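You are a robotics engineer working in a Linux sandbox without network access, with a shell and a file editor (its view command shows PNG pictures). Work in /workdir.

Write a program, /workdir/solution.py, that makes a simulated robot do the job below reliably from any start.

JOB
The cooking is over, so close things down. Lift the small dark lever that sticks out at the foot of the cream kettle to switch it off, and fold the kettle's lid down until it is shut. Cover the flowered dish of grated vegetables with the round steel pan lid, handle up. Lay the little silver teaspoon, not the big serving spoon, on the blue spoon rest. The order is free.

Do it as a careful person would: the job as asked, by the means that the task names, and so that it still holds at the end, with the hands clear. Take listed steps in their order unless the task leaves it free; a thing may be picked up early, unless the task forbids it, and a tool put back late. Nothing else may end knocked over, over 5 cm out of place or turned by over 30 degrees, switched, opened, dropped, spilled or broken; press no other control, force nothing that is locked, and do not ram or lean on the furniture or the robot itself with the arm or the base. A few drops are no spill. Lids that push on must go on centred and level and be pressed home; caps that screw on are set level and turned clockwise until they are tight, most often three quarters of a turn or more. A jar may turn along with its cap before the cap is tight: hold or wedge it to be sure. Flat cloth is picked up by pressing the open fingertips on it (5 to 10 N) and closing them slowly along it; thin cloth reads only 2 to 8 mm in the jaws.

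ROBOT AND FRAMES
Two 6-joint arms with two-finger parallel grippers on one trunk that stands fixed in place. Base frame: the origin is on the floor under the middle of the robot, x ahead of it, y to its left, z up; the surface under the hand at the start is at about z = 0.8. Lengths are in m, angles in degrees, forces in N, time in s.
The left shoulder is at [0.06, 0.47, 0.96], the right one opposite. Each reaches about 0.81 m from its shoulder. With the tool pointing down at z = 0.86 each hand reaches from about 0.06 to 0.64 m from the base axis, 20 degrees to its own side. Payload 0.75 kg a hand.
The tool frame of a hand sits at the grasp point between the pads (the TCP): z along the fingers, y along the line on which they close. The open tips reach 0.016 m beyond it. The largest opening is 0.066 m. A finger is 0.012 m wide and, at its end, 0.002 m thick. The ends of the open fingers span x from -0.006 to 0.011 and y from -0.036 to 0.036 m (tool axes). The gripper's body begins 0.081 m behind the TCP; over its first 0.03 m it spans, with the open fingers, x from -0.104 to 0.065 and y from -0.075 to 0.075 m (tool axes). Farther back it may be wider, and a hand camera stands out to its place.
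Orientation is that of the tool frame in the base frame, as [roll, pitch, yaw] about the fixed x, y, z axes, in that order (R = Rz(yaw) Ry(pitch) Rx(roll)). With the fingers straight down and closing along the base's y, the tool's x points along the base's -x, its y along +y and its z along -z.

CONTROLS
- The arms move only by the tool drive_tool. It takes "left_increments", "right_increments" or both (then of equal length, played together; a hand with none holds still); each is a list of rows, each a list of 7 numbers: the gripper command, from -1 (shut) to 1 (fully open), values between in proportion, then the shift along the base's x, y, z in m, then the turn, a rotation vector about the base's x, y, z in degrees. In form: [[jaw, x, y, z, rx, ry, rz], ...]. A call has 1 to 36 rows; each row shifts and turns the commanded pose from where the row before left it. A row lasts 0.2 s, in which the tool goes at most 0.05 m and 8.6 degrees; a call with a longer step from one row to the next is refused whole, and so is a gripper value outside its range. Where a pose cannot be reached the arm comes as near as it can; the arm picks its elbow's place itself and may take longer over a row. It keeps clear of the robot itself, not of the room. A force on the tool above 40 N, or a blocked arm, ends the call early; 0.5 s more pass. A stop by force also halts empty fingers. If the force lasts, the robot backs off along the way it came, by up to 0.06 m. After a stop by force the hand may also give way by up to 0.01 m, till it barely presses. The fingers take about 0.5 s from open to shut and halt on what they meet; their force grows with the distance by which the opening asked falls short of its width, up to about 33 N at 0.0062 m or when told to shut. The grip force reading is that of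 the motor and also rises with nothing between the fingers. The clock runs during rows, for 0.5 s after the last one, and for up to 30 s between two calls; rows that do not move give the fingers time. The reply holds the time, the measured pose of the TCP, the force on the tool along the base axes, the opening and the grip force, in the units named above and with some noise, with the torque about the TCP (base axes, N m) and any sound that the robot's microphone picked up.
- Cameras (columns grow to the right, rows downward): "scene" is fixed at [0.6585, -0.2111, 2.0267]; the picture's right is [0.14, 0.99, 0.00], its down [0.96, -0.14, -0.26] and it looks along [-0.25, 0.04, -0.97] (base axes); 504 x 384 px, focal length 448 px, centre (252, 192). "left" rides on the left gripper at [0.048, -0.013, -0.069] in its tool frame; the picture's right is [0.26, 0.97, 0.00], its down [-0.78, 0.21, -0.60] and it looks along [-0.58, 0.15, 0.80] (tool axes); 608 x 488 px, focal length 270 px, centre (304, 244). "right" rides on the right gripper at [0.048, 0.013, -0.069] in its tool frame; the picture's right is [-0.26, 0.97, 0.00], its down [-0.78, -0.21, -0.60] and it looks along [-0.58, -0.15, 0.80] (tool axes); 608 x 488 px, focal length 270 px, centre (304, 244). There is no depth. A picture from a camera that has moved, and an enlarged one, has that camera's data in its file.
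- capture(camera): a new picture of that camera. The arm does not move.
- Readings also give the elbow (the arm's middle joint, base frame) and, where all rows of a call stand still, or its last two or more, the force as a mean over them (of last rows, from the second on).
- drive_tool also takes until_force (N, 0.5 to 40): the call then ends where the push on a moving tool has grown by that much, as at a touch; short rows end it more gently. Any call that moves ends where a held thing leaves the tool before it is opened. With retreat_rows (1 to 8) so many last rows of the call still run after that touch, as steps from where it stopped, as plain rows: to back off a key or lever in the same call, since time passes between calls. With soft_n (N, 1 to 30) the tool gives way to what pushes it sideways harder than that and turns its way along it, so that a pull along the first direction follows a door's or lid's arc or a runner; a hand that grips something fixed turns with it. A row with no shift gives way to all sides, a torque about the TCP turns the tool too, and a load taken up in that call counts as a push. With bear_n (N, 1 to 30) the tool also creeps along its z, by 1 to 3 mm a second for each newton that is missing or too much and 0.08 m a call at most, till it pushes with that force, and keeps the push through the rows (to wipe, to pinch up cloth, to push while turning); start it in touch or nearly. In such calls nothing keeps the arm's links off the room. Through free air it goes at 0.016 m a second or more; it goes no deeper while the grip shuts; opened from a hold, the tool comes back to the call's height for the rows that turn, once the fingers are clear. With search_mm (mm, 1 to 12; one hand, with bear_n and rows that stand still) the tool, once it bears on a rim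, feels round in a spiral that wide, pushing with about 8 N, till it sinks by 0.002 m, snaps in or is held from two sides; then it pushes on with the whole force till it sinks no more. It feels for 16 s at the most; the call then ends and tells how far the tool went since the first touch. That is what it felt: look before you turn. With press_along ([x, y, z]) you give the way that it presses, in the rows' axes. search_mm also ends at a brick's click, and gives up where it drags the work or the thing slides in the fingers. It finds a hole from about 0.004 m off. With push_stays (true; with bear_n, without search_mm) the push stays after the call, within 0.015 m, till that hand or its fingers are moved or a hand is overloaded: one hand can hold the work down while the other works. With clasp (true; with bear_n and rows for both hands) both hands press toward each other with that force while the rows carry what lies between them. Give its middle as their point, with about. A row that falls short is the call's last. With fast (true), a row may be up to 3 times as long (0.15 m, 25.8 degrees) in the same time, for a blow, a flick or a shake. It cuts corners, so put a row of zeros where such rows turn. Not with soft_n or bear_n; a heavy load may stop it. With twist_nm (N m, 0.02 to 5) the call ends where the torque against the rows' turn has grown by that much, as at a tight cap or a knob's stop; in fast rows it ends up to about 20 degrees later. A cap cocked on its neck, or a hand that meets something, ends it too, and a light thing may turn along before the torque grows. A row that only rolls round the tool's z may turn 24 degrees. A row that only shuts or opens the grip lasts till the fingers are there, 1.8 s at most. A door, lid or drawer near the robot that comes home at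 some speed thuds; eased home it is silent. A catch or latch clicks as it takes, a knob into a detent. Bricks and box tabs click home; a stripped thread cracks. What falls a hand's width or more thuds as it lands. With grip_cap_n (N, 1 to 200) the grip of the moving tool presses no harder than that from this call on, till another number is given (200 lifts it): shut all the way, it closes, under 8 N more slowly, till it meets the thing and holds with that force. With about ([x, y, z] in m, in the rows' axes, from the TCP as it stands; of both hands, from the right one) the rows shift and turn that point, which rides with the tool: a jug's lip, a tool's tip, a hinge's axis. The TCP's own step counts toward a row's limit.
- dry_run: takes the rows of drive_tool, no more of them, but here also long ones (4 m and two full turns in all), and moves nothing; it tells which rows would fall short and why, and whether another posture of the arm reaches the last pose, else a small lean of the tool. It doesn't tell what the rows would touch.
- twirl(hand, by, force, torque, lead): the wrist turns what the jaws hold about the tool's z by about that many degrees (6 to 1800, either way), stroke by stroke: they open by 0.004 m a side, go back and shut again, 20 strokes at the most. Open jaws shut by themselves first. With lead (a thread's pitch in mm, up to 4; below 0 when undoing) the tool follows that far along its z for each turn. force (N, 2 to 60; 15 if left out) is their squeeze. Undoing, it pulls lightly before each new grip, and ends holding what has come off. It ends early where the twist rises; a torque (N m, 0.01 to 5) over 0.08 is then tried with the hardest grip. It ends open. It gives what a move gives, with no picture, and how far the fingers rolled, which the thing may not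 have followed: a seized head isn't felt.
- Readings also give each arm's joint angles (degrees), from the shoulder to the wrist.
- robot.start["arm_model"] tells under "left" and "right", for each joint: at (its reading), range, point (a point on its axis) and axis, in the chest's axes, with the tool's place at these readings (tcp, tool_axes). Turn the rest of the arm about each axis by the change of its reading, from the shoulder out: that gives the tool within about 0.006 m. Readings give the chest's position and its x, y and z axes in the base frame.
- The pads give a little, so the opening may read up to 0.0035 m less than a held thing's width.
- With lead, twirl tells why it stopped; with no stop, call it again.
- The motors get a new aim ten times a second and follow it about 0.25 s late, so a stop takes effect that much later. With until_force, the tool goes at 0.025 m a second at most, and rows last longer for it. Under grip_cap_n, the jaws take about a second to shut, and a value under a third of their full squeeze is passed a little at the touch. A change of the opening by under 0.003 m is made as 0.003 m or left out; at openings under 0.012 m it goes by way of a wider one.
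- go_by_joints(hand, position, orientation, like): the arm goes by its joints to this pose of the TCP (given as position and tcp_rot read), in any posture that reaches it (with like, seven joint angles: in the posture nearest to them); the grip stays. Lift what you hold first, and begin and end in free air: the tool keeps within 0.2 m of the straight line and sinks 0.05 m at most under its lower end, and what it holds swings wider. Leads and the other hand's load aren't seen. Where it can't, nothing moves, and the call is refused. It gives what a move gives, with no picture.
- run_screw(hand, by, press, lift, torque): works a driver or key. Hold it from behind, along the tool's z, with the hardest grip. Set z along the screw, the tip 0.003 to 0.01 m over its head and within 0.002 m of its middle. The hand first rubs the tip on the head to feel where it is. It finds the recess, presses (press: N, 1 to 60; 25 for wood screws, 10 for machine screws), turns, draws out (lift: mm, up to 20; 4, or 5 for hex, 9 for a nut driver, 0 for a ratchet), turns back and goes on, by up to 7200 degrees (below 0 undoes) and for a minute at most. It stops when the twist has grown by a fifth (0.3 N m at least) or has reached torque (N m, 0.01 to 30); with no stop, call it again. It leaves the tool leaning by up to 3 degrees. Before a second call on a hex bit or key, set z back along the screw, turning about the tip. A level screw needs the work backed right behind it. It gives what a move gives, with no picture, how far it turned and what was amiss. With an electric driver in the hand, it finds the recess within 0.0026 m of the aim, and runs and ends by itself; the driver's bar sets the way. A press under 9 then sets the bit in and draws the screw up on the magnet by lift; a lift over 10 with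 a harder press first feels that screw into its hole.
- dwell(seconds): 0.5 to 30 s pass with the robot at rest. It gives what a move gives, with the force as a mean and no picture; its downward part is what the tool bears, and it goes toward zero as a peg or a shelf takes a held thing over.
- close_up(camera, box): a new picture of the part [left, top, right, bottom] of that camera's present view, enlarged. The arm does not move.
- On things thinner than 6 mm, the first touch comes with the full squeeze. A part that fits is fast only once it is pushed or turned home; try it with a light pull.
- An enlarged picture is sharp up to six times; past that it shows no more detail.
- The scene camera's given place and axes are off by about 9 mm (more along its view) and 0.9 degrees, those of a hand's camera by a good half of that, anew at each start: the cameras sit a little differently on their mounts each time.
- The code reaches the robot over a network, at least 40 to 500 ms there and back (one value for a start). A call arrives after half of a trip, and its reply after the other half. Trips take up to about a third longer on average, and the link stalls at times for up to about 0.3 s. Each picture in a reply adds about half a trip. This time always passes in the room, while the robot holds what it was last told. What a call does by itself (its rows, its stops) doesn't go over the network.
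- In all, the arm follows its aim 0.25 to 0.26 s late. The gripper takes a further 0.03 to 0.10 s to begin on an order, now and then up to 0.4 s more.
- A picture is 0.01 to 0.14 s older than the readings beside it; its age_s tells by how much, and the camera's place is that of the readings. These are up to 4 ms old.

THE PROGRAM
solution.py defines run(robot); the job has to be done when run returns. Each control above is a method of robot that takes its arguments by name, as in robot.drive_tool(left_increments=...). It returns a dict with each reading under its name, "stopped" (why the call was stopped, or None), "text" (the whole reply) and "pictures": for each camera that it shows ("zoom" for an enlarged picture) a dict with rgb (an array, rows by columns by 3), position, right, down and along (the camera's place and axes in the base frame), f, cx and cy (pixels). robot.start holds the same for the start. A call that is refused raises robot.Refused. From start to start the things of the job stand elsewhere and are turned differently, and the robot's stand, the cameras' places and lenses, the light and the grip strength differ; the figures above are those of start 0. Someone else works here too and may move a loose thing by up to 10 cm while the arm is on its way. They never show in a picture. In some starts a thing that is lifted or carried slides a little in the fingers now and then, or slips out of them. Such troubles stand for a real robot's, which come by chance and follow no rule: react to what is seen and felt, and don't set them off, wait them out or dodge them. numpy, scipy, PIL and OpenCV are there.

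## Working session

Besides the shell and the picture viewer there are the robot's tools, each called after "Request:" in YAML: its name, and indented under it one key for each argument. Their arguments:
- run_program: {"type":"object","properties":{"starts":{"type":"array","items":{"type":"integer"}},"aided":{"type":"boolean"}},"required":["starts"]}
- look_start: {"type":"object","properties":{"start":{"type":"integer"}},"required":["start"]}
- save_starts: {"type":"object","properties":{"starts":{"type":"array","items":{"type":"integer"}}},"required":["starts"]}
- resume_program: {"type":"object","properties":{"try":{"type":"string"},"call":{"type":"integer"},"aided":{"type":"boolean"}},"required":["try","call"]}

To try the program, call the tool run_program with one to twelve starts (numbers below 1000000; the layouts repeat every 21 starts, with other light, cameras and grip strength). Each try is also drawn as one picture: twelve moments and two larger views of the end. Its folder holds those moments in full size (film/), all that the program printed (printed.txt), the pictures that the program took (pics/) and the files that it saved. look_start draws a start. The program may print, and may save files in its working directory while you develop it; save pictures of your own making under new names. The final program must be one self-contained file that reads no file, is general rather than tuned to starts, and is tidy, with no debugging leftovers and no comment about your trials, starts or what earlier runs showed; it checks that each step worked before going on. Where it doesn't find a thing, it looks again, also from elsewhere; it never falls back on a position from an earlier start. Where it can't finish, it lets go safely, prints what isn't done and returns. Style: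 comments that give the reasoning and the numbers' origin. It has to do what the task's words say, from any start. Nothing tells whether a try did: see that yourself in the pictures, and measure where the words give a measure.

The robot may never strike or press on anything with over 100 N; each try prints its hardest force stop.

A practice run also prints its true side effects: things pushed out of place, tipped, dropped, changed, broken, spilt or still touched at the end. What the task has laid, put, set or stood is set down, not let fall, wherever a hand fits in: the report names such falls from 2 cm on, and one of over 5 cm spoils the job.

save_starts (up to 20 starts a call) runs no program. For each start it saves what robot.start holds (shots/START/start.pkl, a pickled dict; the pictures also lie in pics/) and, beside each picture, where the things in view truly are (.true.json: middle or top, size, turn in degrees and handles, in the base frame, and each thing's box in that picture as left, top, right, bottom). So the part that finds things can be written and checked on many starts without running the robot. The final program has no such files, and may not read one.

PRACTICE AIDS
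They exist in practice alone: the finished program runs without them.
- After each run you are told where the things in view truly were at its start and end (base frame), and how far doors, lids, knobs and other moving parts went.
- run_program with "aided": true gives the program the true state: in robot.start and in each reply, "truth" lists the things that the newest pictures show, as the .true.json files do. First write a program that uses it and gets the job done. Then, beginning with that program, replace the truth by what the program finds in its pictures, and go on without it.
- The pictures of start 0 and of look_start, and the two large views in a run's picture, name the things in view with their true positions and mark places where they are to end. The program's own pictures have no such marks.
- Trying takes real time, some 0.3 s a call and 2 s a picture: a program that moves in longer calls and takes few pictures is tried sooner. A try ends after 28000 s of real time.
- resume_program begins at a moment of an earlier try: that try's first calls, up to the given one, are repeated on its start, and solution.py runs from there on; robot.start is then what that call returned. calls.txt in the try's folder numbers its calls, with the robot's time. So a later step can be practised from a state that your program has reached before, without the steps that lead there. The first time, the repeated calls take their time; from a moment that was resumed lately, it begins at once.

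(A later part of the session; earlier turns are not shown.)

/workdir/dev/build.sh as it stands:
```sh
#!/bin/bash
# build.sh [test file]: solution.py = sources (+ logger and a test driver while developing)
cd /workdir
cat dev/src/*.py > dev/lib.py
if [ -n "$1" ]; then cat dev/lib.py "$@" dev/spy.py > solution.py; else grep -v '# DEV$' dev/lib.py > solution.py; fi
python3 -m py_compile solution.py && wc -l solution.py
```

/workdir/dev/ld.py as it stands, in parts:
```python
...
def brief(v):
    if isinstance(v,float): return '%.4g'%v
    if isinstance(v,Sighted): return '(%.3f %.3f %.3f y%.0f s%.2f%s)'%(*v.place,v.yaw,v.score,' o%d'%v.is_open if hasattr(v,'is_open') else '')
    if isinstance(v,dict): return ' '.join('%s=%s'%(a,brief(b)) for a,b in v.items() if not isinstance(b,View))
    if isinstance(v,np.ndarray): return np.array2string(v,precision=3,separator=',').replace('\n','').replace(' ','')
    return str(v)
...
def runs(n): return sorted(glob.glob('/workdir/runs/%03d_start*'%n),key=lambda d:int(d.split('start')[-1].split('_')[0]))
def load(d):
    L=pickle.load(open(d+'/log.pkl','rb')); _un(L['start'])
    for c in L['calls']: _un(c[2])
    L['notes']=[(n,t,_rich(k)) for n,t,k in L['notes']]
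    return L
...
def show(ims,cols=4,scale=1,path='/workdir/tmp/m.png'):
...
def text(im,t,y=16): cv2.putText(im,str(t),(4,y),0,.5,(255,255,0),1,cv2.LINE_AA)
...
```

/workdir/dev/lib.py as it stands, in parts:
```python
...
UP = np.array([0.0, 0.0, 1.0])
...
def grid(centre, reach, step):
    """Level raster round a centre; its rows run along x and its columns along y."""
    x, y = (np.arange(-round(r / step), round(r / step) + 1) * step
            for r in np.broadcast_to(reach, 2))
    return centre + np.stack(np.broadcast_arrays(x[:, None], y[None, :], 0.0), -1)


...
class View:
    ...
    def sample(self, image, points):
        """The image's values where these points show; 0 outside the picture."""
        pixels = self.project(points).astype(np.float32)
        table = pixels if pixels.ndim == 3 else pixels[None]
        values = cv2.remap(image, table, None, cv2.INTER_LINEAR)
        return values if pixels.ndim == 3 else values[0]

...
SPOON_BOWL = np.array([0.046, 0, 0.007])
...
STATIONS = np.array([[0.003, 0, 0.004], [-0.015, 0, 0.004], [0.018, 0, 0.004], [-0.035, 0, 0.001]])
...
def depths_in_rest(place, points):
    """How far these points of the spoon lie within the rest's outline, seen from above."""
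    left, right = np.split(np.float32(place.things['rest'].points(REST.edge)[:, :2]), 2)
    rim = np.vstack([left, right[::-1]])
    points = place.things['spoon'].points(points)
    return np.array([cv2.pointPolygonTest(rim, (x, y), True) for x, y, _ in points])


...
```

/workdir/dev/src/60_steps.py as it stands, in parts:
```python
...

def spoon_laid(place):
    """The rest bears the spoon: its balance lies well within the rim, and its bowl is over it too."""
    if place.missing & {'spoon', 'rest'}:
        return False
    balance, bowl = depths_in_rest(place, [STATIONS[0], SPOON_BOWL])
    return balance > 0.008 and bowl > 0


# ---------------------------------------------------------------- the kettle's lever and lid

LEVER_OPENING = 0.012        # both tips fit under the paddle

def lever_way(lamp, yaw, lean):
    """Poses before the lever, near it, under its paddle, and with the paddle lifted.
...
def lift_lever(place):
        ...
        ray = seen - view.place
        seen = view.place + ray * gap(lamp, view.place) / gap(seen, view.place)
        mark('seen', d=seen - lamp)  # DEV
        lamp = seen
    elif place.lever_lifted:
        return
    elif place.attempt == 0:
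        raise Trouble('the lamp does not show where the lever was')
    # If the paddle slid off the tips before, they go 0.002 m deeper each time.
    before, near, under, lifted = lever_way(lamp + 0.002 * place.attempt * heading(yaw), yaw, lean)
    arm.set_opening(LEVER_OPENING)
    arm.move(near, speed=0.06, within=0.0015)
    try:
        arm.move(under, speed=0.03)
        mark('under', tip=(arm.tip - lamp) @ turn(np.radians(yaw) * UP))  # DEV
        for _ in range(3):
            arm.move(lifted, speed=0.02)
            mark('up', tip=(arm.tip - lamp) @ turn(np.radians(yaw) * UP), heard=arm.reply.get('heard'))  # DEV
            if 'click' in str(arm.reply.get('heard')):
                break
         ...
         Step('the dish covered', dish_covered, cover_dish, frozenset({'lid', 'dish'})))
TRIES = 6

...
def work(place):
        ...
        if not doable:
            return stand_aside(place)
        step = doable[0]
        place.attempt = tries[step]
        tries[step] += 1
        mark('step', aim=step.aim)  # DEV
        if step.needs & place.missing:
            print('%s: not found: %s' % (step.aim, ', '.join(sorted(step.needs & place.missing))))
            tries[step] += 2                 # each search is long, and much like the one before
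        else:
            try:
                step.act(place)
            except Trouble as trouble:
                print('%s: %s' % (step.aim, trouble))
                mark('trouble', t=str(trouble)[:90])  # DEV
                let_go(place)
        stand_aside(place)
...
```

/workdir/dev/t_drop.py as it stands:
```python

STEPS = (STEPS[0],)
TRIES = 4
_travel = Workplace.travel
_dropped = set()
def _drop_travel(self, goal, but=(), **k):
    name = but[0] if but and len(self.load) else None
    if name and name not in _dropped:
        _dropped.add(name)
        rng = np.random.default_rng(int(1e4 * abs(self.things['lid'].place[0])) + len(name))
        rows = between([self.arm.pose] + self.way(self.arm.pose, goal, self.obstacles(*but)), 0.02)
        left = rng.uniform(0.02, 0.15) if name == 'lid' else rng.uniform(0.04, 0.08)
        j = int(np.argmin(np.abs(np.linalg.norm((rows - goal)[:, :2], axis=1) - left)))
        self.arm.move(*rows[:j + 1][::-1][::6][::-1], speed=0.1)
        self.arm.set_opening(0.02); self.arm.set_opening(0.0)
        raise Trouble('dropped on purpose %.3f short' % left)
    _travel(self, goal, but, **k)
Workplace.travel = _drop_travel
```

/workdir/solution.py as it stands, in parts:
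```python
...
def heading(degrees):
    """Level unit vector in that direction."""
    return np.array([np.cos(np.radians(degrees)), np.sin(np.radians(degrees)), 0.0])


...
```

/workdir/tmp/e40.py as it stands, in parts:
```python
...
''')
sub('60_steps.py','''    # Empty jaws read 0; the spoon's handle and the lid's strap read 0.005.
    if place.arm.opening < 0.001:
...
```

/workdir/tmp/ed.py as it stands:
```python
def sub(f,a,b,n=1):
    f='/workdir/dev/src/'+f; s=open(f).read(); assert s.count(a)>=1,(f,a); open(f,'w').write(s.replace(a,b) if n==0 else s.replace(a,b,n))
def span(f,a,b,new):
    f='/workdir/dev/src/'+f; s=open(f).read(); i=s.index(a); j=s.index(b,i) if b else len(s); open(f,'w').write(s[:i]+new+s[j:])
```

Request:
run_program:
  starts: [1018,47,26,20,7,67,15,21,25,28]

```text
start 1018: the program ran to its end; ended at 192 s after 130 calls; force stops 0; side effects: none; picture: runs/035_start1018/film.png
truly, at the start (base frame, m): kettle switch middle [0.344, -0.025, 0.829], turned to 14.0 degrees (shut 0.0, open 14.0); kettle lid middle [0.441, -0.023, 1.072], turned to 81.7 degrees (shut 0.0, open 82.0); steel pan lid middle [0.66, -0.182, 0.817], turned -90.0 degrees; flowered bowl middle [0.46, -0.2, 0.825], turned -90.0 degrees; teaspoon middle [0.281, -0.242, 0.807], turned 142.0 degrees; spoon rest middle [0.335, -0.409, 0.814], turned -171.0 degrees; place mat middle [0.362, 0.555, 0.803], turned -90.0 degrees; kettle middle [0.44, -0.002, 0.914], turned -90.0 degrees
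truly, at the end (base frame, m): kettle switch middle [0.344, -0.025, 0.829], turned to 14.0 degrees (shut 0.0, open 14.0); kettle lid middle [0.441, -0.023, 1.072], turned to 81.7 degrees (shut 0.0, open 82.0); steel pan lid middle [0.66, -0.182, 0.817], turned -90.0 degrees; flowered bowl middle [0.46, -0.2, 0.825], turned -90.0 degrees; teaspoon middle [0.323, -0.403, 0.817], turned -173.0 degrees; spoon rest middle [0.335, -0.409, 0.814], turned -171.0 degrees; place mat middle [0.362, 0.555, 0.803], turned -90.0 degrees
truly, parts that move: kettle switch turns from 0 (shut) to 14 (open) degrees: 14 at the start, 14 to 14 on the way, 14 at the end; kettle lid turns from 0 (shut) to 82 (open) degrees: 81.7 at the start, 81.7 to 81.7 on the way, 81.7 at the end; small plate knob turns from 0 (shut) to -250 (open) degrees: -0 at the start, -0 to -0 on the way, -0 at the end
the teaspoon on the rest: dropped on purpose 0.070 short
the teaspoon on the rest: stopped in row 5 (right hand): the held thing left the tool
the teaspoon on the rest: stopped in row 5 (right hand): the held thing left the tool
calls 130 pics 70 cpu 56

start 47: the program ran to its end; ended at 125 s after 70 calls; force stops 0; side effects: none; picture: runs/035_start47/film.png
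truly, at the start (base frame, m): kettle switch middle [0.344, 0.025, 0.829], turned to 14.0 degrees (shut 0.0, open 14.0); kettle lid middle [0.441, 0.027, 1.072], turned to 81.7 degrees (shut 0.0, open 82.0); steel pan lid middle [0.66, -0.132, 0.817], turned -90.0 degrees; flowered bowl middle [0.46, -0.15, 0.825], turned -90.0 degrees; teaspoon middle [0.247, -0.137, 0.807], turned -82.0 degrees; spoon rest middle [0.33, -0.399, 0.814], turned 122.0 degrees; place mat middle [0.362, 0.605, 0.803], turned -90.0 degrees; kettle middle [0.44, 0.048, 0.914], turned -90.0 degrees
truly, at the end (base frame, m): kettle switch middle [0.344, 0.025, 0.829], turned to 14.0 degrees (shut 0.0, open 14.0); kettle lid middle [0.441, 0.027, 1.072], turned to 81.7 degrees (shut 0.0, open 82.0); steel pan lid middle [0.66, -0.132, 0.817], turned -90.0 degrees; flowered bowl middle [0.46, -0.15, 0.825], turned -90.0 degrees; teaspoon middle [0.332, -0.39, 0.817], turned 120.0 degrees; spoon rest middle [0.33, -0.399, 0.814], turned 122.0 degrees; place mat middle [0.362, 0.605, 0.803], turned -90.0 degrees
truly, parts that move: kettle switch turns from 0 (shut) to 14 (open) degrees: 14 at the start, 14 to 14 on the way, 14 at the end; kettle lid turns from 0 (shut) to 82 (open) degrees: 81.7 at the start, 81.7 to 81.7 on the way, 81.7 at the end; small plate knob turns from 0 (shut) to -250 (open) degrees: -0 at the start, -0 to -0 on the way, -0 at the end
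the teaspoon on the rest: stopped in row 18 (right hand): the held thing left the tool
calls 70 pics 35 cpu 35

start 26: the program ran to its end; ended at 75 s after 50 calls; force stops 0; side effects: none; picture: runs/035_start26/film.png
truly, at the start (base frame, m): kettle switch middle [0.344, 0.025, 0.829], turned to 14.0 degrees (shut 0.0, open 14.0); kettle lid middle [0.441, 0.027, 1.072], turned to 81.7 degrees (shut 0.0, open 82.0); steel pan lid middle [0.66, -0.132, 0.817], turned -90.0 degrees; flowered bowl middle [0.46, -0.15, 0.825], turned -90.0 degrees; teaspoon middle [0.247, -0.137, 0.807], turned -82.0 degrees; spoon rest middle [0.33, -0.399, 0.814], turned 122.0 degrees; place mat middle [0.362, 0.605, 0.803], turned -90.0 degrees; kettle middle [0.44, 0.049, 0.914], turned -90.0 degrees
truly, at the end (base frame, m): kettle switch middle [0.344, 0.025, 0.829], turned to 14.0 degrees (shut 0.0, open 14.0); kettle lid middle [0.441, 0.027, 1.072], turned to 81.7 degrees (shut 0.0, open 82.0); steel pan lid middle [0.66, -0.132, 0.817], turned -90.0 degrees; flowered bowl middle [0.46, -0.15, 0.825], turned -90.0 degrees; teaspoon middle [0.319, -0.314, 0.819], turned 170.0 degrees; spoon rest middle [0.33, -0.399, 0.814], turned 122.0 degrees; place mat middle [0.362, 0.605, 0.803], turned -90.0 degrees
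truly, parts that move: kettle switch turns from 0 (shut) to 14 (open) degrees: 14 at the start, 14 to 14 on the way, 14 at the end; kettle lid turns from 0 (shut) to 82 (open) degrees: 81.7 at the start, 81.7 to 81.7 on the way, 81.7 at the end; small plate knob turns from 0 (shut) to -250 (open) degrees: -0 at the start, -0 to -0 on the way, -0 at the end
the teaspoon on the rest: dropped on purpose 0.070 short
calls 50 pics 28 cpu 26

start 20: the program ran to its end; ended at 129 s after 72 calls; force stops 0; side effects: none; picture: runs/035_start20/film.png
truly, at the start (base frame, m): kettle switch middle [0.344, 0.025, 0.829], turned to 14.0 degrees (shut 0.0, open 14.0); kettle lid middle [0.441, 0.027, 1.072], turned to 81.7 degrees (shut 0.0, open 82.0); steel pan lid middle [0.66, -0.132, 0.817], turned -90.0 degrees; flowered bowl middle [0.46, -0.15, 0.825], turned -90.0 degrees; teaspoon middle [0.265, -0.093, 0.807], turned -117.0 degrees; spoon rest middle [0.315, -0.442, 0.814], turned 33.0 degrees; place mat middle [0.362, 0.605, 0.803], turned -90.0 degrees; kettle middle [0.44, 0.049, 0.914], turned -90.0 degrees
truly, at the end (base frame, m): kettle switch middle [0.344, 0.025, 0.829], turned to 14.0 degrees (shut 0.0, open 14.0); kettle lid middle [0.441, 0.027, 1.072], turned to 81.7 degrees (shut 0.0, open 82.0); steel pan lid middle [0.66, -0.132, 0.817], turned -90.0 degrees; flowered bowl middle [0.46, -0.15, 0.825], turned -90.0 degrees; teaspoon middle [0.326, -0.431, 0.819], turned -147.0 degrees; spoon rest middle [0.313, -0.439, 0.814], turned 33.0 degrees; place mat middle [0.362, 0.605, 0.803], turned -90.0 degrees
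truly, parts that move: kettle switch turns from 0 (shut) to 14 (open) degrees: 14 at the start, 14 to 14 on the way, 14 at the end; kettle lid turns from 0 (shut) to 82 (open) degrees: 81.7 at the start, 81.7 to 81.7 on the way, 81.7 at the end; small plate knob turns from 0 (shut) to -250 (open) degrees: -0 at the start, -0 to -0 on the way, -0 at the end
the teaspoon on the rest: dropped on purpose 0.047 short
calls 72 pics 35 cpu 37

start 7: the program ran to its end; ended at 157 s after 88 calls; force stops 0; side effects: none; picture: runs/035_start7/film.png
truly, at the start (base frame, m): kettle switch middle [0.344, 0.025, 0.829], turned to 14.0 degrees (shut 0.0, open 14.0); kettle lid middle [0.441, 0.027, 1.072], turned to 81.7 degrees (shut 0.0, open 82.0); steel pan lid middle [0.66, -0.132, 0.817], turned -90.0 degrees; flowered bowl middle [0.46, -0.15, 0.825], turned -90.0 degrees; teaspoon middle [0.322, -0.102, 0.807], turned 69.0 degrees; spoon rest middle [0.352, -0.365, 0.814], turned 51.0 degrees; kettle middle [0.44, 0.048, 0.914], turned -90.0 degrees; place mat middle [0.362, 0.605, 0.803], turned -90.0 degrees
truly, at the end (base frame, m): kettle switch middle [0.344, 0.025, 0.829], turned to 14.0 degrees (shut 0.0, open 14.0); kettle lid middle [0.441, 0.027, 1.072], turned to 81.7 degrees (shut 0.0, open 82.0); steel pan lid middle [0.66, -0.132, 0.817], turned -90.0 degrees; flowered bowl middle [0.46, -0.15, 0.825], turned -90.0 degrees; teaspoon middle [0.348, -0.353, 0.817], turned 65.0 degrees; spoon rest middle [0.349, -0.363, 0.814], turned 51.0 degrees; place mat middle [0.362, 0.605, 0.803], turned -90.0 degrees
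truly, parts that move: kettle switch turns from 0 (shut) to 14 (open) degrees: 14 at the start, 14 to 14 on the way, 14 at the end; kettle lid turns from 0 (shut) to 82 (open) degrees: 81.7 at the start, 81.7 to 81.7 on the way, 81.7 at the end; small plate knob turns from 0 (shut) to -250 (open) degrees: -0 at the start, -0 to -0 on the way, -0 at the end
the teaspoon on the rest: dropped on purpose 0.059 short
calls 88 pics 43 cpu 47

start 67: the program ran to its end; ended at 97 s after 49 calls; force stops 0; side effects: none; picture: runs/035_start67/film.png
truly, at the start (base frame, m): kettle switch middle [0.344, 0.025, 0.829], turned to 14.0 degrees (shut 0.0, open 14.0); kettle lid middle [0.441, 0.027, 1.072], turned to 81.7 degrees (shut 0.0, open 82.0); steel pan lid middle [0.66, -0.132, 0.817], turned -90.0 degrees; flowered bowl middle [0.46, -0.15, 0.825], turned -90.0 degrees; teaspoon middle [0.25, -0.14, 0.807], turned -102.0 degrees; spoon rest middle [0.388, -0.375, 0.814], turned 78.0 degrees; place mat middle [0.362, 0.605, 0.803], turned -90.0 degrees; kettle middle [0.44, 0.048, 0.914], turned -90.0 degrees
truly, at the end (base frame, m): kettle switch middle [0.344, 0.025, 0.829], turned to 14.0 degrees (shut 0.0, open 14.0); kettle lid middle [0.441, 0.027, 1.072], turned to 81.7 degrees (shut 0.0, open 82.0); steel pan lid middle [0.66, -0.132, 0.817], turned -90.0 degrees; flowered bowl middle [0.46, -0.15, 0.825], turned -90.0 degrees; teaspoon middle [0.373, -0.318, 0.822], turned -99.0 degrees; spoon rest middle [0.384, -0.374, 0.814], turned 78.0 degrees; place mat middle [0.362, 0.605, 0.803], turned -90.0 degrees
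truly, parts that move: kettle switch turns from 0 (shut) to 14 (open) degrees: 14 at the start, 14 to 14 on the way, 14 at the end; kettle lid turns from 0 (shut) to 82 (open) degrees: 81.7 at the start, 81.7 to 81.7 on the way, 81.7 at the end; small plate knob turns from 0 (shut) to -250 (open) degrees: -0 at the start, -0 to -0 on the way, -0 at the end
the teaspoon on the rest: dropped on purpose 0.040 short
calls 49 pics 23 cpu 23

start 15: the program ran to its end; ended at 130 s after 76 calls; force stops 0; side effects: none; picture: runs/035_start15/film.png
truly, at the start (base frame, m): kettle switch middle [0.344, 0.025, 0.829], turned to 14.0 degrees (shut 0.0, open 14.0); kettle lid middle [0.441, 0.027, 1.072], turned to 81.7 degrees (shut 0.0, open 82.0); steel pan lid middle [0.66, -0.132, 0.817], turned -90.0 degrees; flowered bowl middle [0.46, -0.15, 0.825], turned -90.0 degrees; teaspoon middle [0.317, -0.135, 0.807], turned 117.0 degrees; spoon rest middle [0.339, -0.396, 0.814], turned 59.0 degrees; kettle middle [0.44, 0.048, 0.914], turned -90.0 degrees; place mat middle [0.362, 0.605, 0.803], turned -90.0 degrees
truly, at the end (base frame, m): kettle switch middle [0.344, 0.025, 0.829], turned to 14.0 degrees (shut 0.0, open 14.0); kettle lid middle [0.441, 0.027, 1.072], turned to 81.7 degrees (shut 0.0, open 82.0); steel pan lid middle [0.66, -0.132, 0.817], turned -90.0 degrees; flowered bowl middle [0.46, -0.15, 0.825], turned -90.0 degrees; teaspoon middle [0.34, -0.385, 0.818], turned 60.0 degrees; spoon rest middle [0.335, -0.394, 0.814], turned 58.0 degrees; place mat middle [0.362, 0.605, 0.803], turned -90.0 degrees
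truly, parts that move: kettle switch turns from 0 (shut) to 14 (open) degrees: 14 at the start, 14 to 14 on the way, 14 at the end; kettle lid turns from 0 (shut) to 82 (open) degrees: 81.7 at the start, 81.7 to 81.7 on the way, 81.7 at the end; small plate knob turns from 0 (shut) to -250 (open) degrees: -0 at the start, -0 to -0 on the way, -0 at the end
the teaspoon on the rest: dropped on purpose 0.057 short
calls 76 pics 35 cpu 40

start 21: the program ran to its end; ended at 79 s after 48 calls; force stops 0; side effects: none; picture: runs/035_start21/film.png
truly, at the start (base frame, m): kettle switch middle [0.344, -0.025, 0.829], turned to 14.0 degrees (shut 0.0, open 14.0); kettle lid middle [0.441, -0.023, 1.072], turned to 81.7 degrees (shut 0.0, open 82.0); steel pan lid middle [0.66, -0.182, 0.817], turned -90.0 degrees; flowered bowl middle [0.46, -0.2, 0.825], turned -90.0 degrees; teaspoon middle [0.281, -0.203, 0.807], turned -123.0 degrees; spoon rest middle [0.349, -0.418, 0.814], turned -77.0 degrees; kettle middle [0.44, -0.001, 0.914], turned -90.0 degrees; place mat middle [0.362, 0.555, 0.803], turned -90.0 degrees
truly, at the end (base frame, m): kettle lid middle [0.441, -0.023, 1.072], turned to 81.7 degrees (shut 0.0, open 82.0); steel pan lid middle [0.66, -0.182, 0.817], turned -90.0 degrees; flowered bowl middle [0.46, -0.2, 0.825], turned -90.0 degrees; teaspoon middle [0.328, -0.358, 0.815], turned -87.0 degrees; spoon rest middle [0.349, -0.418, 0.814], turned -77.0 degrees; place mat middle [0.362, 0.555, 0.803], turned -90.0 degrees
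truly, parts that move: kettle switch turns from 0 (shut) to 14 (open) degrees: 14 at the start, 14 to 14 on the way, 14 at the end; kettle lid turns from 0 (shut) to 82 (open) degrees: 81.7 at the start, 81.7 to 81.7 on the way, 81.7 at the end; small plate knob turns from 0 (shut) to -250 (open) degrees: -0 at the start, -0 to -0 on the way, -0 at the end
the teaspoon on the rest: dropped on purpose 0.066 short
calls 48 pics 23 cpu 23

start 25: the program ran to its end; ended at 131 s after 86 calls; force stops 0; side effects: none; picture: runs/035_start25/film.png
truly, at the start (base frame, m): kettle switch middle [0.344, 0.025, 0.829], turned to 14.0 degrees (shut 0.0, open 14.0); kettle lid middle [0.441, 0.027, 1.072], turned to 81.7 degrees (shut 0.0, open 82.0); steel pan lid middle [0.66, -0.132, 0.817], turned -90.0 degrees; flowered bowl middle [0.46, -0.15, 0.825], turned -90.0 degrees; teaspoon middle [0.25, -0.14, 0.807], turned -102.0 degrees; spoon rest middle [0.388, -0.375, 0.814], turned 78.0 degrees; place mat middle [0.362, 0.605, 0.803], turned -90.0 degrees; kettle middle [0.44, 0.049, 0.914], turned -90.0 degrees
truly, at the end (base frame, m): kettle switch middle [0.344, 0.025, 0.829], turned to 14.0 degrees (shut 0.0, open 14.0); kettle lid middle [0.441, 0.027, 1.072], turned to 81.7 degrees (shut 0.0, open 82.0); steel pan lid middle [0.66, -0.132, 0.817], turned -90.0 degrees; flowered bowl middle [0.46, -0.15, 0.825], turned -90.0 degrees; teaspoon middle [0.38, -0.369, 0.817], turned 79.0 degrees; spoon rest middle [0.384, -0.374, 0.814], turned 79.0 degrees; place mat middle [0.362, 0.605, 0.803], turned -90.0 degrees
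truly, parts that move: kettle switch turns from 0 (shut) to 14 (open) degrees: 14 at the start, 14 to 14 on the way, 14 at the end; kettle lid turns from 0 (shut) to 82 (open) degrees: 81.7 at the start, 81.7 to 81.7 on the way, 81.7 at the end; small plate knob turns from 0 (shut) to -250 (open) degrees: -0 at the start, -0 to -0 on the way, -0 at the end
the teaspoon on the rest: dropped on purpose 0.057 short
calls 86 pics 44 cpu 43

start 28: the program ran to its end; ended at 133 s after 70 calls; force stops 0; side effects: none; picture: runs/035_start28/film.png
truly, at the start (base frame, m): kettle switch middle [0.344, 0.025, 0.829], turned to 14.0 degrees (shut 0.0, open 14.0); kettle lid middle [0.441, 0.027, 1.072], turned to 81.7 degrees (shut 0.0, open 82.0); steel pan lid middle [0.66, -0.132, 0.817], turned -90.0 degrees; flowered bowl middle [0.46, -0.15, 0.825], turned -90.0 degrees; teaspoon middle [0.322, -0.102, 0.807], turned 69.0 degrees; spoon rest middle [0.352, -0.365, 0.814], turned 51.0 degrees; kettle middle [0.44, 0.048, 0.914], turned -90.0 degrees; place mat middle [0.362, 0.605, 0.803], turned -90.0 degrees
truly, at the end (base frame, m): kettle switch middle [0.344, 0.025, 0.829], turned to 14.0 degrees (shut 0.0, open 14.0); kettle lid middle [0.441, 0.027, 1.072], turned to 81.7 degrees (shut 0.0, open 82.0); steel pan lid middle [0.66, -0.132, 0.817], turned -90.0 degrees; flowered bowl middle [0.46, -0.15, 0.825], turned -90.0 degrees; teaspoon middle [0.356, -0.353, 0.818], turned 53.0 degrees; spoon rest middle [0.351, -0.364, 0.814], turned 52.0 degrees; place mat middle [0.362, 0.605, 0.803], turned -90.0 degrees
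truly, parts that move: kettle switch turns from 0 (shut) to 14 (open) degrees: 14 at the start, 14 to 14 on the way, 14 at the end; kettle lid turns from 0 (shut) to 82 (open) degrees: 81.7 at the start, 81.7 to 81.7 on the way, 81.7 at the end; small plate knob turns from 0 (shut) to -250 (open) degrees: -0 at the start, -0 to -0 on the way, -0 at the end
the teaspoon on the rest: dropped on purpose 0.043 short
calls 70 pics 35 cpu 36
```

```bash
cd /workdir; cat > tmp/v4.py <<'E'
import sys; sys.path.insert(0,'/workdir/dev')
from ld import *
ims=[]
for d in runs(int(sys.argv[1])):
    L=load(d)
    ks=[k for n,t,k in L['notes'] if t=='survey']; k=ks[-1]
    v=k['view']; r=k['things']['rest']; s=k['things']['spoon']
    g=grid(r.place+0.01*UP,(0.13,0.13),0.0007)
    im=np.clip(np.dstack([v.sample(v.rgb[...,c],g) for c in range(3)]),0,255).astype(np.uint8).copy()
    class P: things=k['things']
    text(im,d.split('start')[-1]+' %s %s'%(brief(depths_in_rest(P,[STATIONS[0],SPOON_BOWL,[-0.06,0,0]])),k['missing'] or '')); ims.append(im)
    print(d,brief(s),brief(r),[(kk['opening']) for n,t,kk in L['notes'] if t=='grip'])
show(ims,4,1)
E
python3 tmp/v4.py 35
```

```text
/workdir/runs/035_start7 (0.335 -0.341 0.800 y66 s0.80) (0.338 -0.351 0.800 y51 s0.86) [0.0046, 0.0019]
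/workdir/runs/035_start15 (0.350 -0.410 0.800 y62 s0.88) (0.347 -0.415 0.800 y59 s0.86) [0.0049, 0.007]
/workdir/runs/035_start20 (0.323 -0.423 0.800 y214 s0.93) (0.314 -0.424 0.800 y34 s0.77) [0.0048, 0.007]
/workdir/runs/035_start21 (0.350 -0.361 0.800 y273 s0.79) (0.374 -0.418 0.800 y282 s0.79) [0.0047]
/workdir/runs/035_start25 (0.380 -0.374 0.800 y82 s0.79) (0.386 -0.378 0.800 y80 s0.79) [0.0048, 0.0068]
/workdir/runs/035_start26 (0.306 -0.338 0.800 y173 s0.83) (0.322 -0.422 0.800 y121 s0.70) [0.0049]
/workdir/runs/035_start28 (0.328 -0.350 0.800 y54 s0.88) (0.325 -0.360 0.800 y52 s0.92) [0.0045, 0.007]
/workdir/runs/035_start47 (0.324 -0.400 0.800 y119 s0.86) (0.324 -0.408 0.800 y123 s0.88) [0.0048, 0.0044]
/workdir/runs/035_start67 (0.361 -0.321 0.800 y262 s0.87) (0.374 -0.373 0.800 y79 s0.74) [0.0046]
/workdir/runs/035_start1018 (0.313 -0.410 0.800 y185 s0.88) (0.327 -0.416 0.800 y190 s0.75) [0.0048, 0.0045, 0.0048, 0.0045]
```

View /workdir/tmp/m.png

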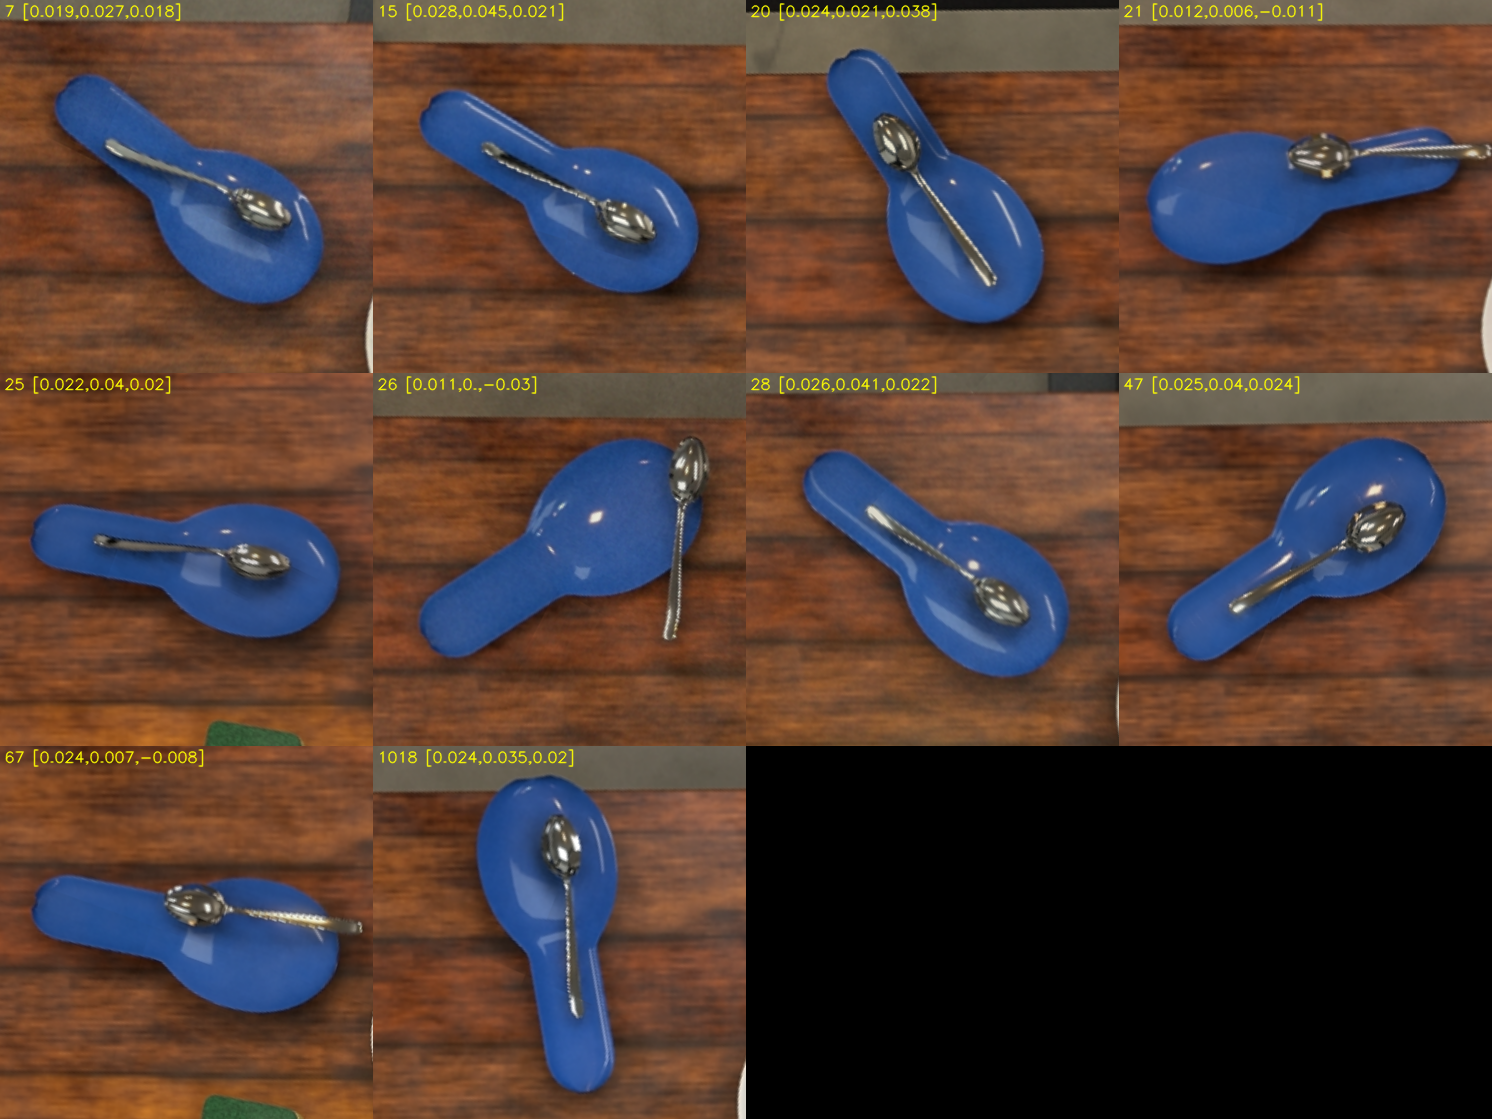

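```bash
cd /workdir; cat dev/src/42_solid.py; grep -n "SPOON\b\|REST\b\|SPOON_BOWL" dev/src/40_find.py | head; sed -n '/^SPOON = /,/^$/p;/^REST = /,/^$/p' dev/src/40_find.py; sed -n '/^def find_spoon/,/^def find_[a-r]/p' dev/src/40_find.py | head -70
```

```text
# ---------------------------------------------------------------- solids, as points on their surface

def lathe(*profile, spacing=0.005):
    """A round body with this profile of (radius, height)."""
    rings = []
    for a, b in zip(np.array(profile), np.array(profile)[1:]):
        for radius, z in np.linspace(a, b, int(np.linalg.norm(b - a) / spacing) + 2):
            rings.append(circle(z * UP, radius, int(2 * np.pi * radius / spacing) + 1))
    return np.vstack(rings)


def rod(a, b, radius):
    """A rod with round ends."""
    way = np.subtract(b, a)
    length = np.linalg.norm(way)
    tube = lathe((0, -radius), (0.7 * radius, -0.7 * radius), (radius, 0), (radius, length),
                 (0.7 * radius, length + 0.7 * radius), (0, length + radius))
    tilt = np.arccos(way[2] / length) * heading(bearing(way) + 90)
    return a + tube @ turn(tilt).T


def block(low, high, spacing=0.005):
    lines = [np.linspace(a, b, int((b - a) / spacing) + 2) for a, b in zip(low, high)]
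    points = np.array(list(itertools.product(*lines)))
    return points[np.any((points == low) | (points == high), 1)]


def filled(outline):
    return np.vstack([outline.edge * [1, part, 1] for part in np.linspace(0, 1, 10)])


SOLIDS = {
    'spoon': SPOON.edge,
    'rest': filled(REST),
    'dish': lathe((0.045, 0), (DISH_RADIUS, 0.05), (0, 0.05)),
    'stirrer': rod([-0.098, 0, 0.258], [0.1, 0, 0.135], 0.015),
    'lid': np.vstack([lathe((LID_RADIUS, 0), (LID_RADIUS, 0.005), (0, 0.015)), STRAP]),
}
# The gripper within the task's bounds: the fingers' rail, a camera block on either side of
# it and the motors up to the wrist, in the tool's axes.
GRIPPER_PARTS = [block((-0.035, -0.075, -0.111), (0.035, 0.075, -0.081), 0.012),
                 block((-0.104, -0.027, -0.127), (-0.035, 0.027, -0.081), 0.012),
                 block((0.035, -0.008, -0.111), (0.065, 0.034, -0.064), 0.012),
                 lathe((0.04, -0.111), (0.04, -0.24), (0, -0.245), spacing=0.018)]
GRIPPER = np.vstack(GRIPPER_PARTS)
FOREARM_RADIUS = 0.045


def fingers(opening):
    """The fingers are wedges, as in finger_edges."""
    return np.array([(x, side * (opening / 2 + y), TIP[2] - back)
                     for back in np.arange(0, 0.09, 0.006) for side in (-1, 1)
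                     for x in np.linspace(-0.0006 - 0.36 * back, 0.0092 + 0.203 * back, 3)
                     for y in (0, min(0.0024 + 0.43 * back, 0.035))])


def hand_solid(opening):
    """The whole hand, from its tips."""
    return np.vstack([fingers(opening), GRIPPER]) - TIP


218:SPOON = Slender(arc(-0.066, 0.004, 0.0047, 0.002, 180, 90)
222:SPOON_BOWL = np.array([0.046, 0, 0.007])
223:REST = Outline(arc(-0.086, 0.023, 0.0238, 0.0105, 180, 90) + [(-0.012, 0.0245, 0.0147)]
326:    bowl = np.vstack([circle(SPOON_BOWL, r, 30) for r in (0.003, 0.006, 0.009, 0.011)])
327:    found = SPOON.search(view, centre, reach, 8)
336:    return best_of(REST.search(view, centre, reach, 2), 0.55)
SPOON = Slender(arc(-0.066, 0.004, 0.0047, 0.002, 180, 90)
                + [(-0.043, 0.0045, 0.0025), (-0.006, 0.0029, 0.0096), (0.012, 0.0023, 0.013),
                   (0.021, 0.0027, 0.013)] + arc(0.046, 0.0235, 0.0145, 0.0097, 165, 0),
                greyness, neck=0.023)
SPOON_BOWL = np.array([0.046, 0, 0.007])
REST = Outline(arc(-0.086, 0.023, 0.0238, 0.0105, 180, 90) + [(-0.012, 0.0245, 0.0147)]
REST = Outline(arc(-0.086, 0.023, 0.0238, 0.0105, 180, 90) + [(-0.012, 0.0245, 0.0147)]
               + arc(0.05, 0.0595, 0.0475, 0.018, 145, 0), blueness, neck=0.0, slant=0.14)
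               + arc(0.05, 0.0595, 0.0475, 0.018, 145, 0), blueness, neck=0.0, slant=0.14)
DISH_RADIUS, DISH_HEIGHT, LID_RADIUS = 0.0875, 0.048, 0.0825
DISH_RADIUS, DISH_HEIGHT, LID_RADIUS = 0.0875, 0.048, 0.0825
GROOVES = 0.0735             # the radius between the lid's two grooves
GROOVES = 0.0735             # the radius between the lid's two grooves
ON_DISH = 0.045              # the lid's foot, where the dish's flared wall is as wide as it
ON_DISH = 0.045              # the lid's foot, where the dish's flared wall is as wide as it
DISH = Outline(arc(0, DISH_RADIUS, DISH_RADIUS, DISH_HEIGHT), whiteness)
DISH = Outline(arc(0, DISH_RADIUS, DISH_RADIUS, DISH_HEIGHT), whiteness)
LID = Outline(arc(0, LID_RADIUS, LID_RADIUS, 0.005), greyness)
LID = Outline(arc(0, LID_RADIUS, LID_RADIUS, 0.005), greyness)
KETTLE_BASE = Outline(arc(0, 0.09, 0.09, 0.012), blackness)
KETTLE_BASE = Outline(arc(0, 0.09, 0.09, 0.012), blackness)
# The wooden spoon stands in the pot, so its handle reaches out high above the counter.
# The wooden spoon stands in the pot, so its handle reaches out high above the counter.
STIRRER = Outline(arc(-0.092, 0.008, 0.008, 0.255, 180, 90) + [(0.072, 0.0065, 0.152), (0.1, 0.02, 0.135)],
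STIRRER = Outline(arc(-0.092, 0.008, 0.008, 0.255, 180, 90) + [(0.072, 0.0065, 0.152), (0.1, 0.02, 0.135)],
                  paleness, neck=-0.02)
                  paleness, neck=-0.02)
STRAP = np.array([(x, 0, np.interp(abs(x), [0.025, 0.047], [0.033, 0.012]))
STRAP = np.array([(x, 0, np.interp(abs(x), [0.025, 0.047], [0.033, 0.012]))
                  for x in np.linspace(-0.055, 0.055, 45)])
                  for x in np.linspace(-0.055, 0.055, 45)])


def find_spoon(view, centre, reach):
    """The teaspoon scores 0.5 or more.

    Bars and cords fit its outline half as well, but they have no bowl that is all steel
    (greyness 0.9 or more) and has a highlight (175 or more, 1.7 times its middle tone).
    """
    bright, grey = hues(view)[0], greyness(view)
    bowl = np.vstack([circle(SPOON_BOWL, r, 30) for r in (0.003, 0.006, 0.009, 0.011)])
    found = SPOON.search(view, centre, reach, 8)
    for spoon in found:
        tone, highlight = np.percentile(view.sample(bright, spoon.points(bowl)), [50, 95]) + 1
        spoon.score *= (ramp(view.sample(grey, spoon.points(bowl)).mean(), 0.45, 0.8)
                        * ramp(highlight, 80, 140) * ramp(highlight / tone, 1.15, 1.5))
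    return best_of(found, 0.38)


def find_rest(view, centre, reach):
```

```bash
cd /workdir; cat > tmp/e41.py <<'E'
from ed import *
span('60_steps.py','def spoon_laid(place):','''

# ---------------------------------------------------------------- the kettle's lever''','''def spoon_laid(place):
    """Bowl, balance and handle all lie in the rest; when centred, they are 0.02 m within its rim."""
    if place.missing & {'spoon', 'rest'}:
        return False
    return depths_in_rest(place, [SPOON_BOWL, STATIONS[0], [-0.06, 0, 0]]).min() > 0.008
''')
sub('60_steps.py','TRIES = 6','TRIES = 8')
sub('60_steps.py','tries[step] += 2 ','tries[step] += 3 ')
sub('60_steps.py','''    # If the paddle slid off the tips before, they go 0.002 m deeper each time.
    before, near, under, lifted = lever_way(lamp + 0.002 * place.attempt * heading(yaw), yaw, lean)
''','''    # If the paddle slid off the tips before, they go 0.002 m deeper each time.
    deeper = min(0.002 * place.attempt, 0.008)
    before, near, under, lifted = lever_way(lamp + deeper * heading(yaw), yaw, lean)
''')
E
cd tmp && python3 e41.py; cd ..; sed -i 's/rng.uniform(0.04, 0.08)/rng.uniform(0.025, 0.075)/; s/^TRIES = 4/TRIES = 6/' dev/t_drop.py; dev/build.sh dev/t_drop.py; python3 -c "import solution"; sed -n '/^def spoon_laid/,/^LEVER_OP/p' solution.py
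```

```text
2109 solution.py
def spoon_laid(place):
    """Bowl, balance and handle all lie in the rest; when centred, they are 0.02 m within its rim."""
    if place.missing & {'spoon', 'rest'}:
        return False
    return depths_in_rest(place, [SPOON_BOWL, STATIONS[0], [-0.06, 0, 0]]).min() > 0.008


# ---------------------------------------------------------------- the kettle's lever and lid

LEVER_OPENING = 0.012        # both tips fit under the paddle
```

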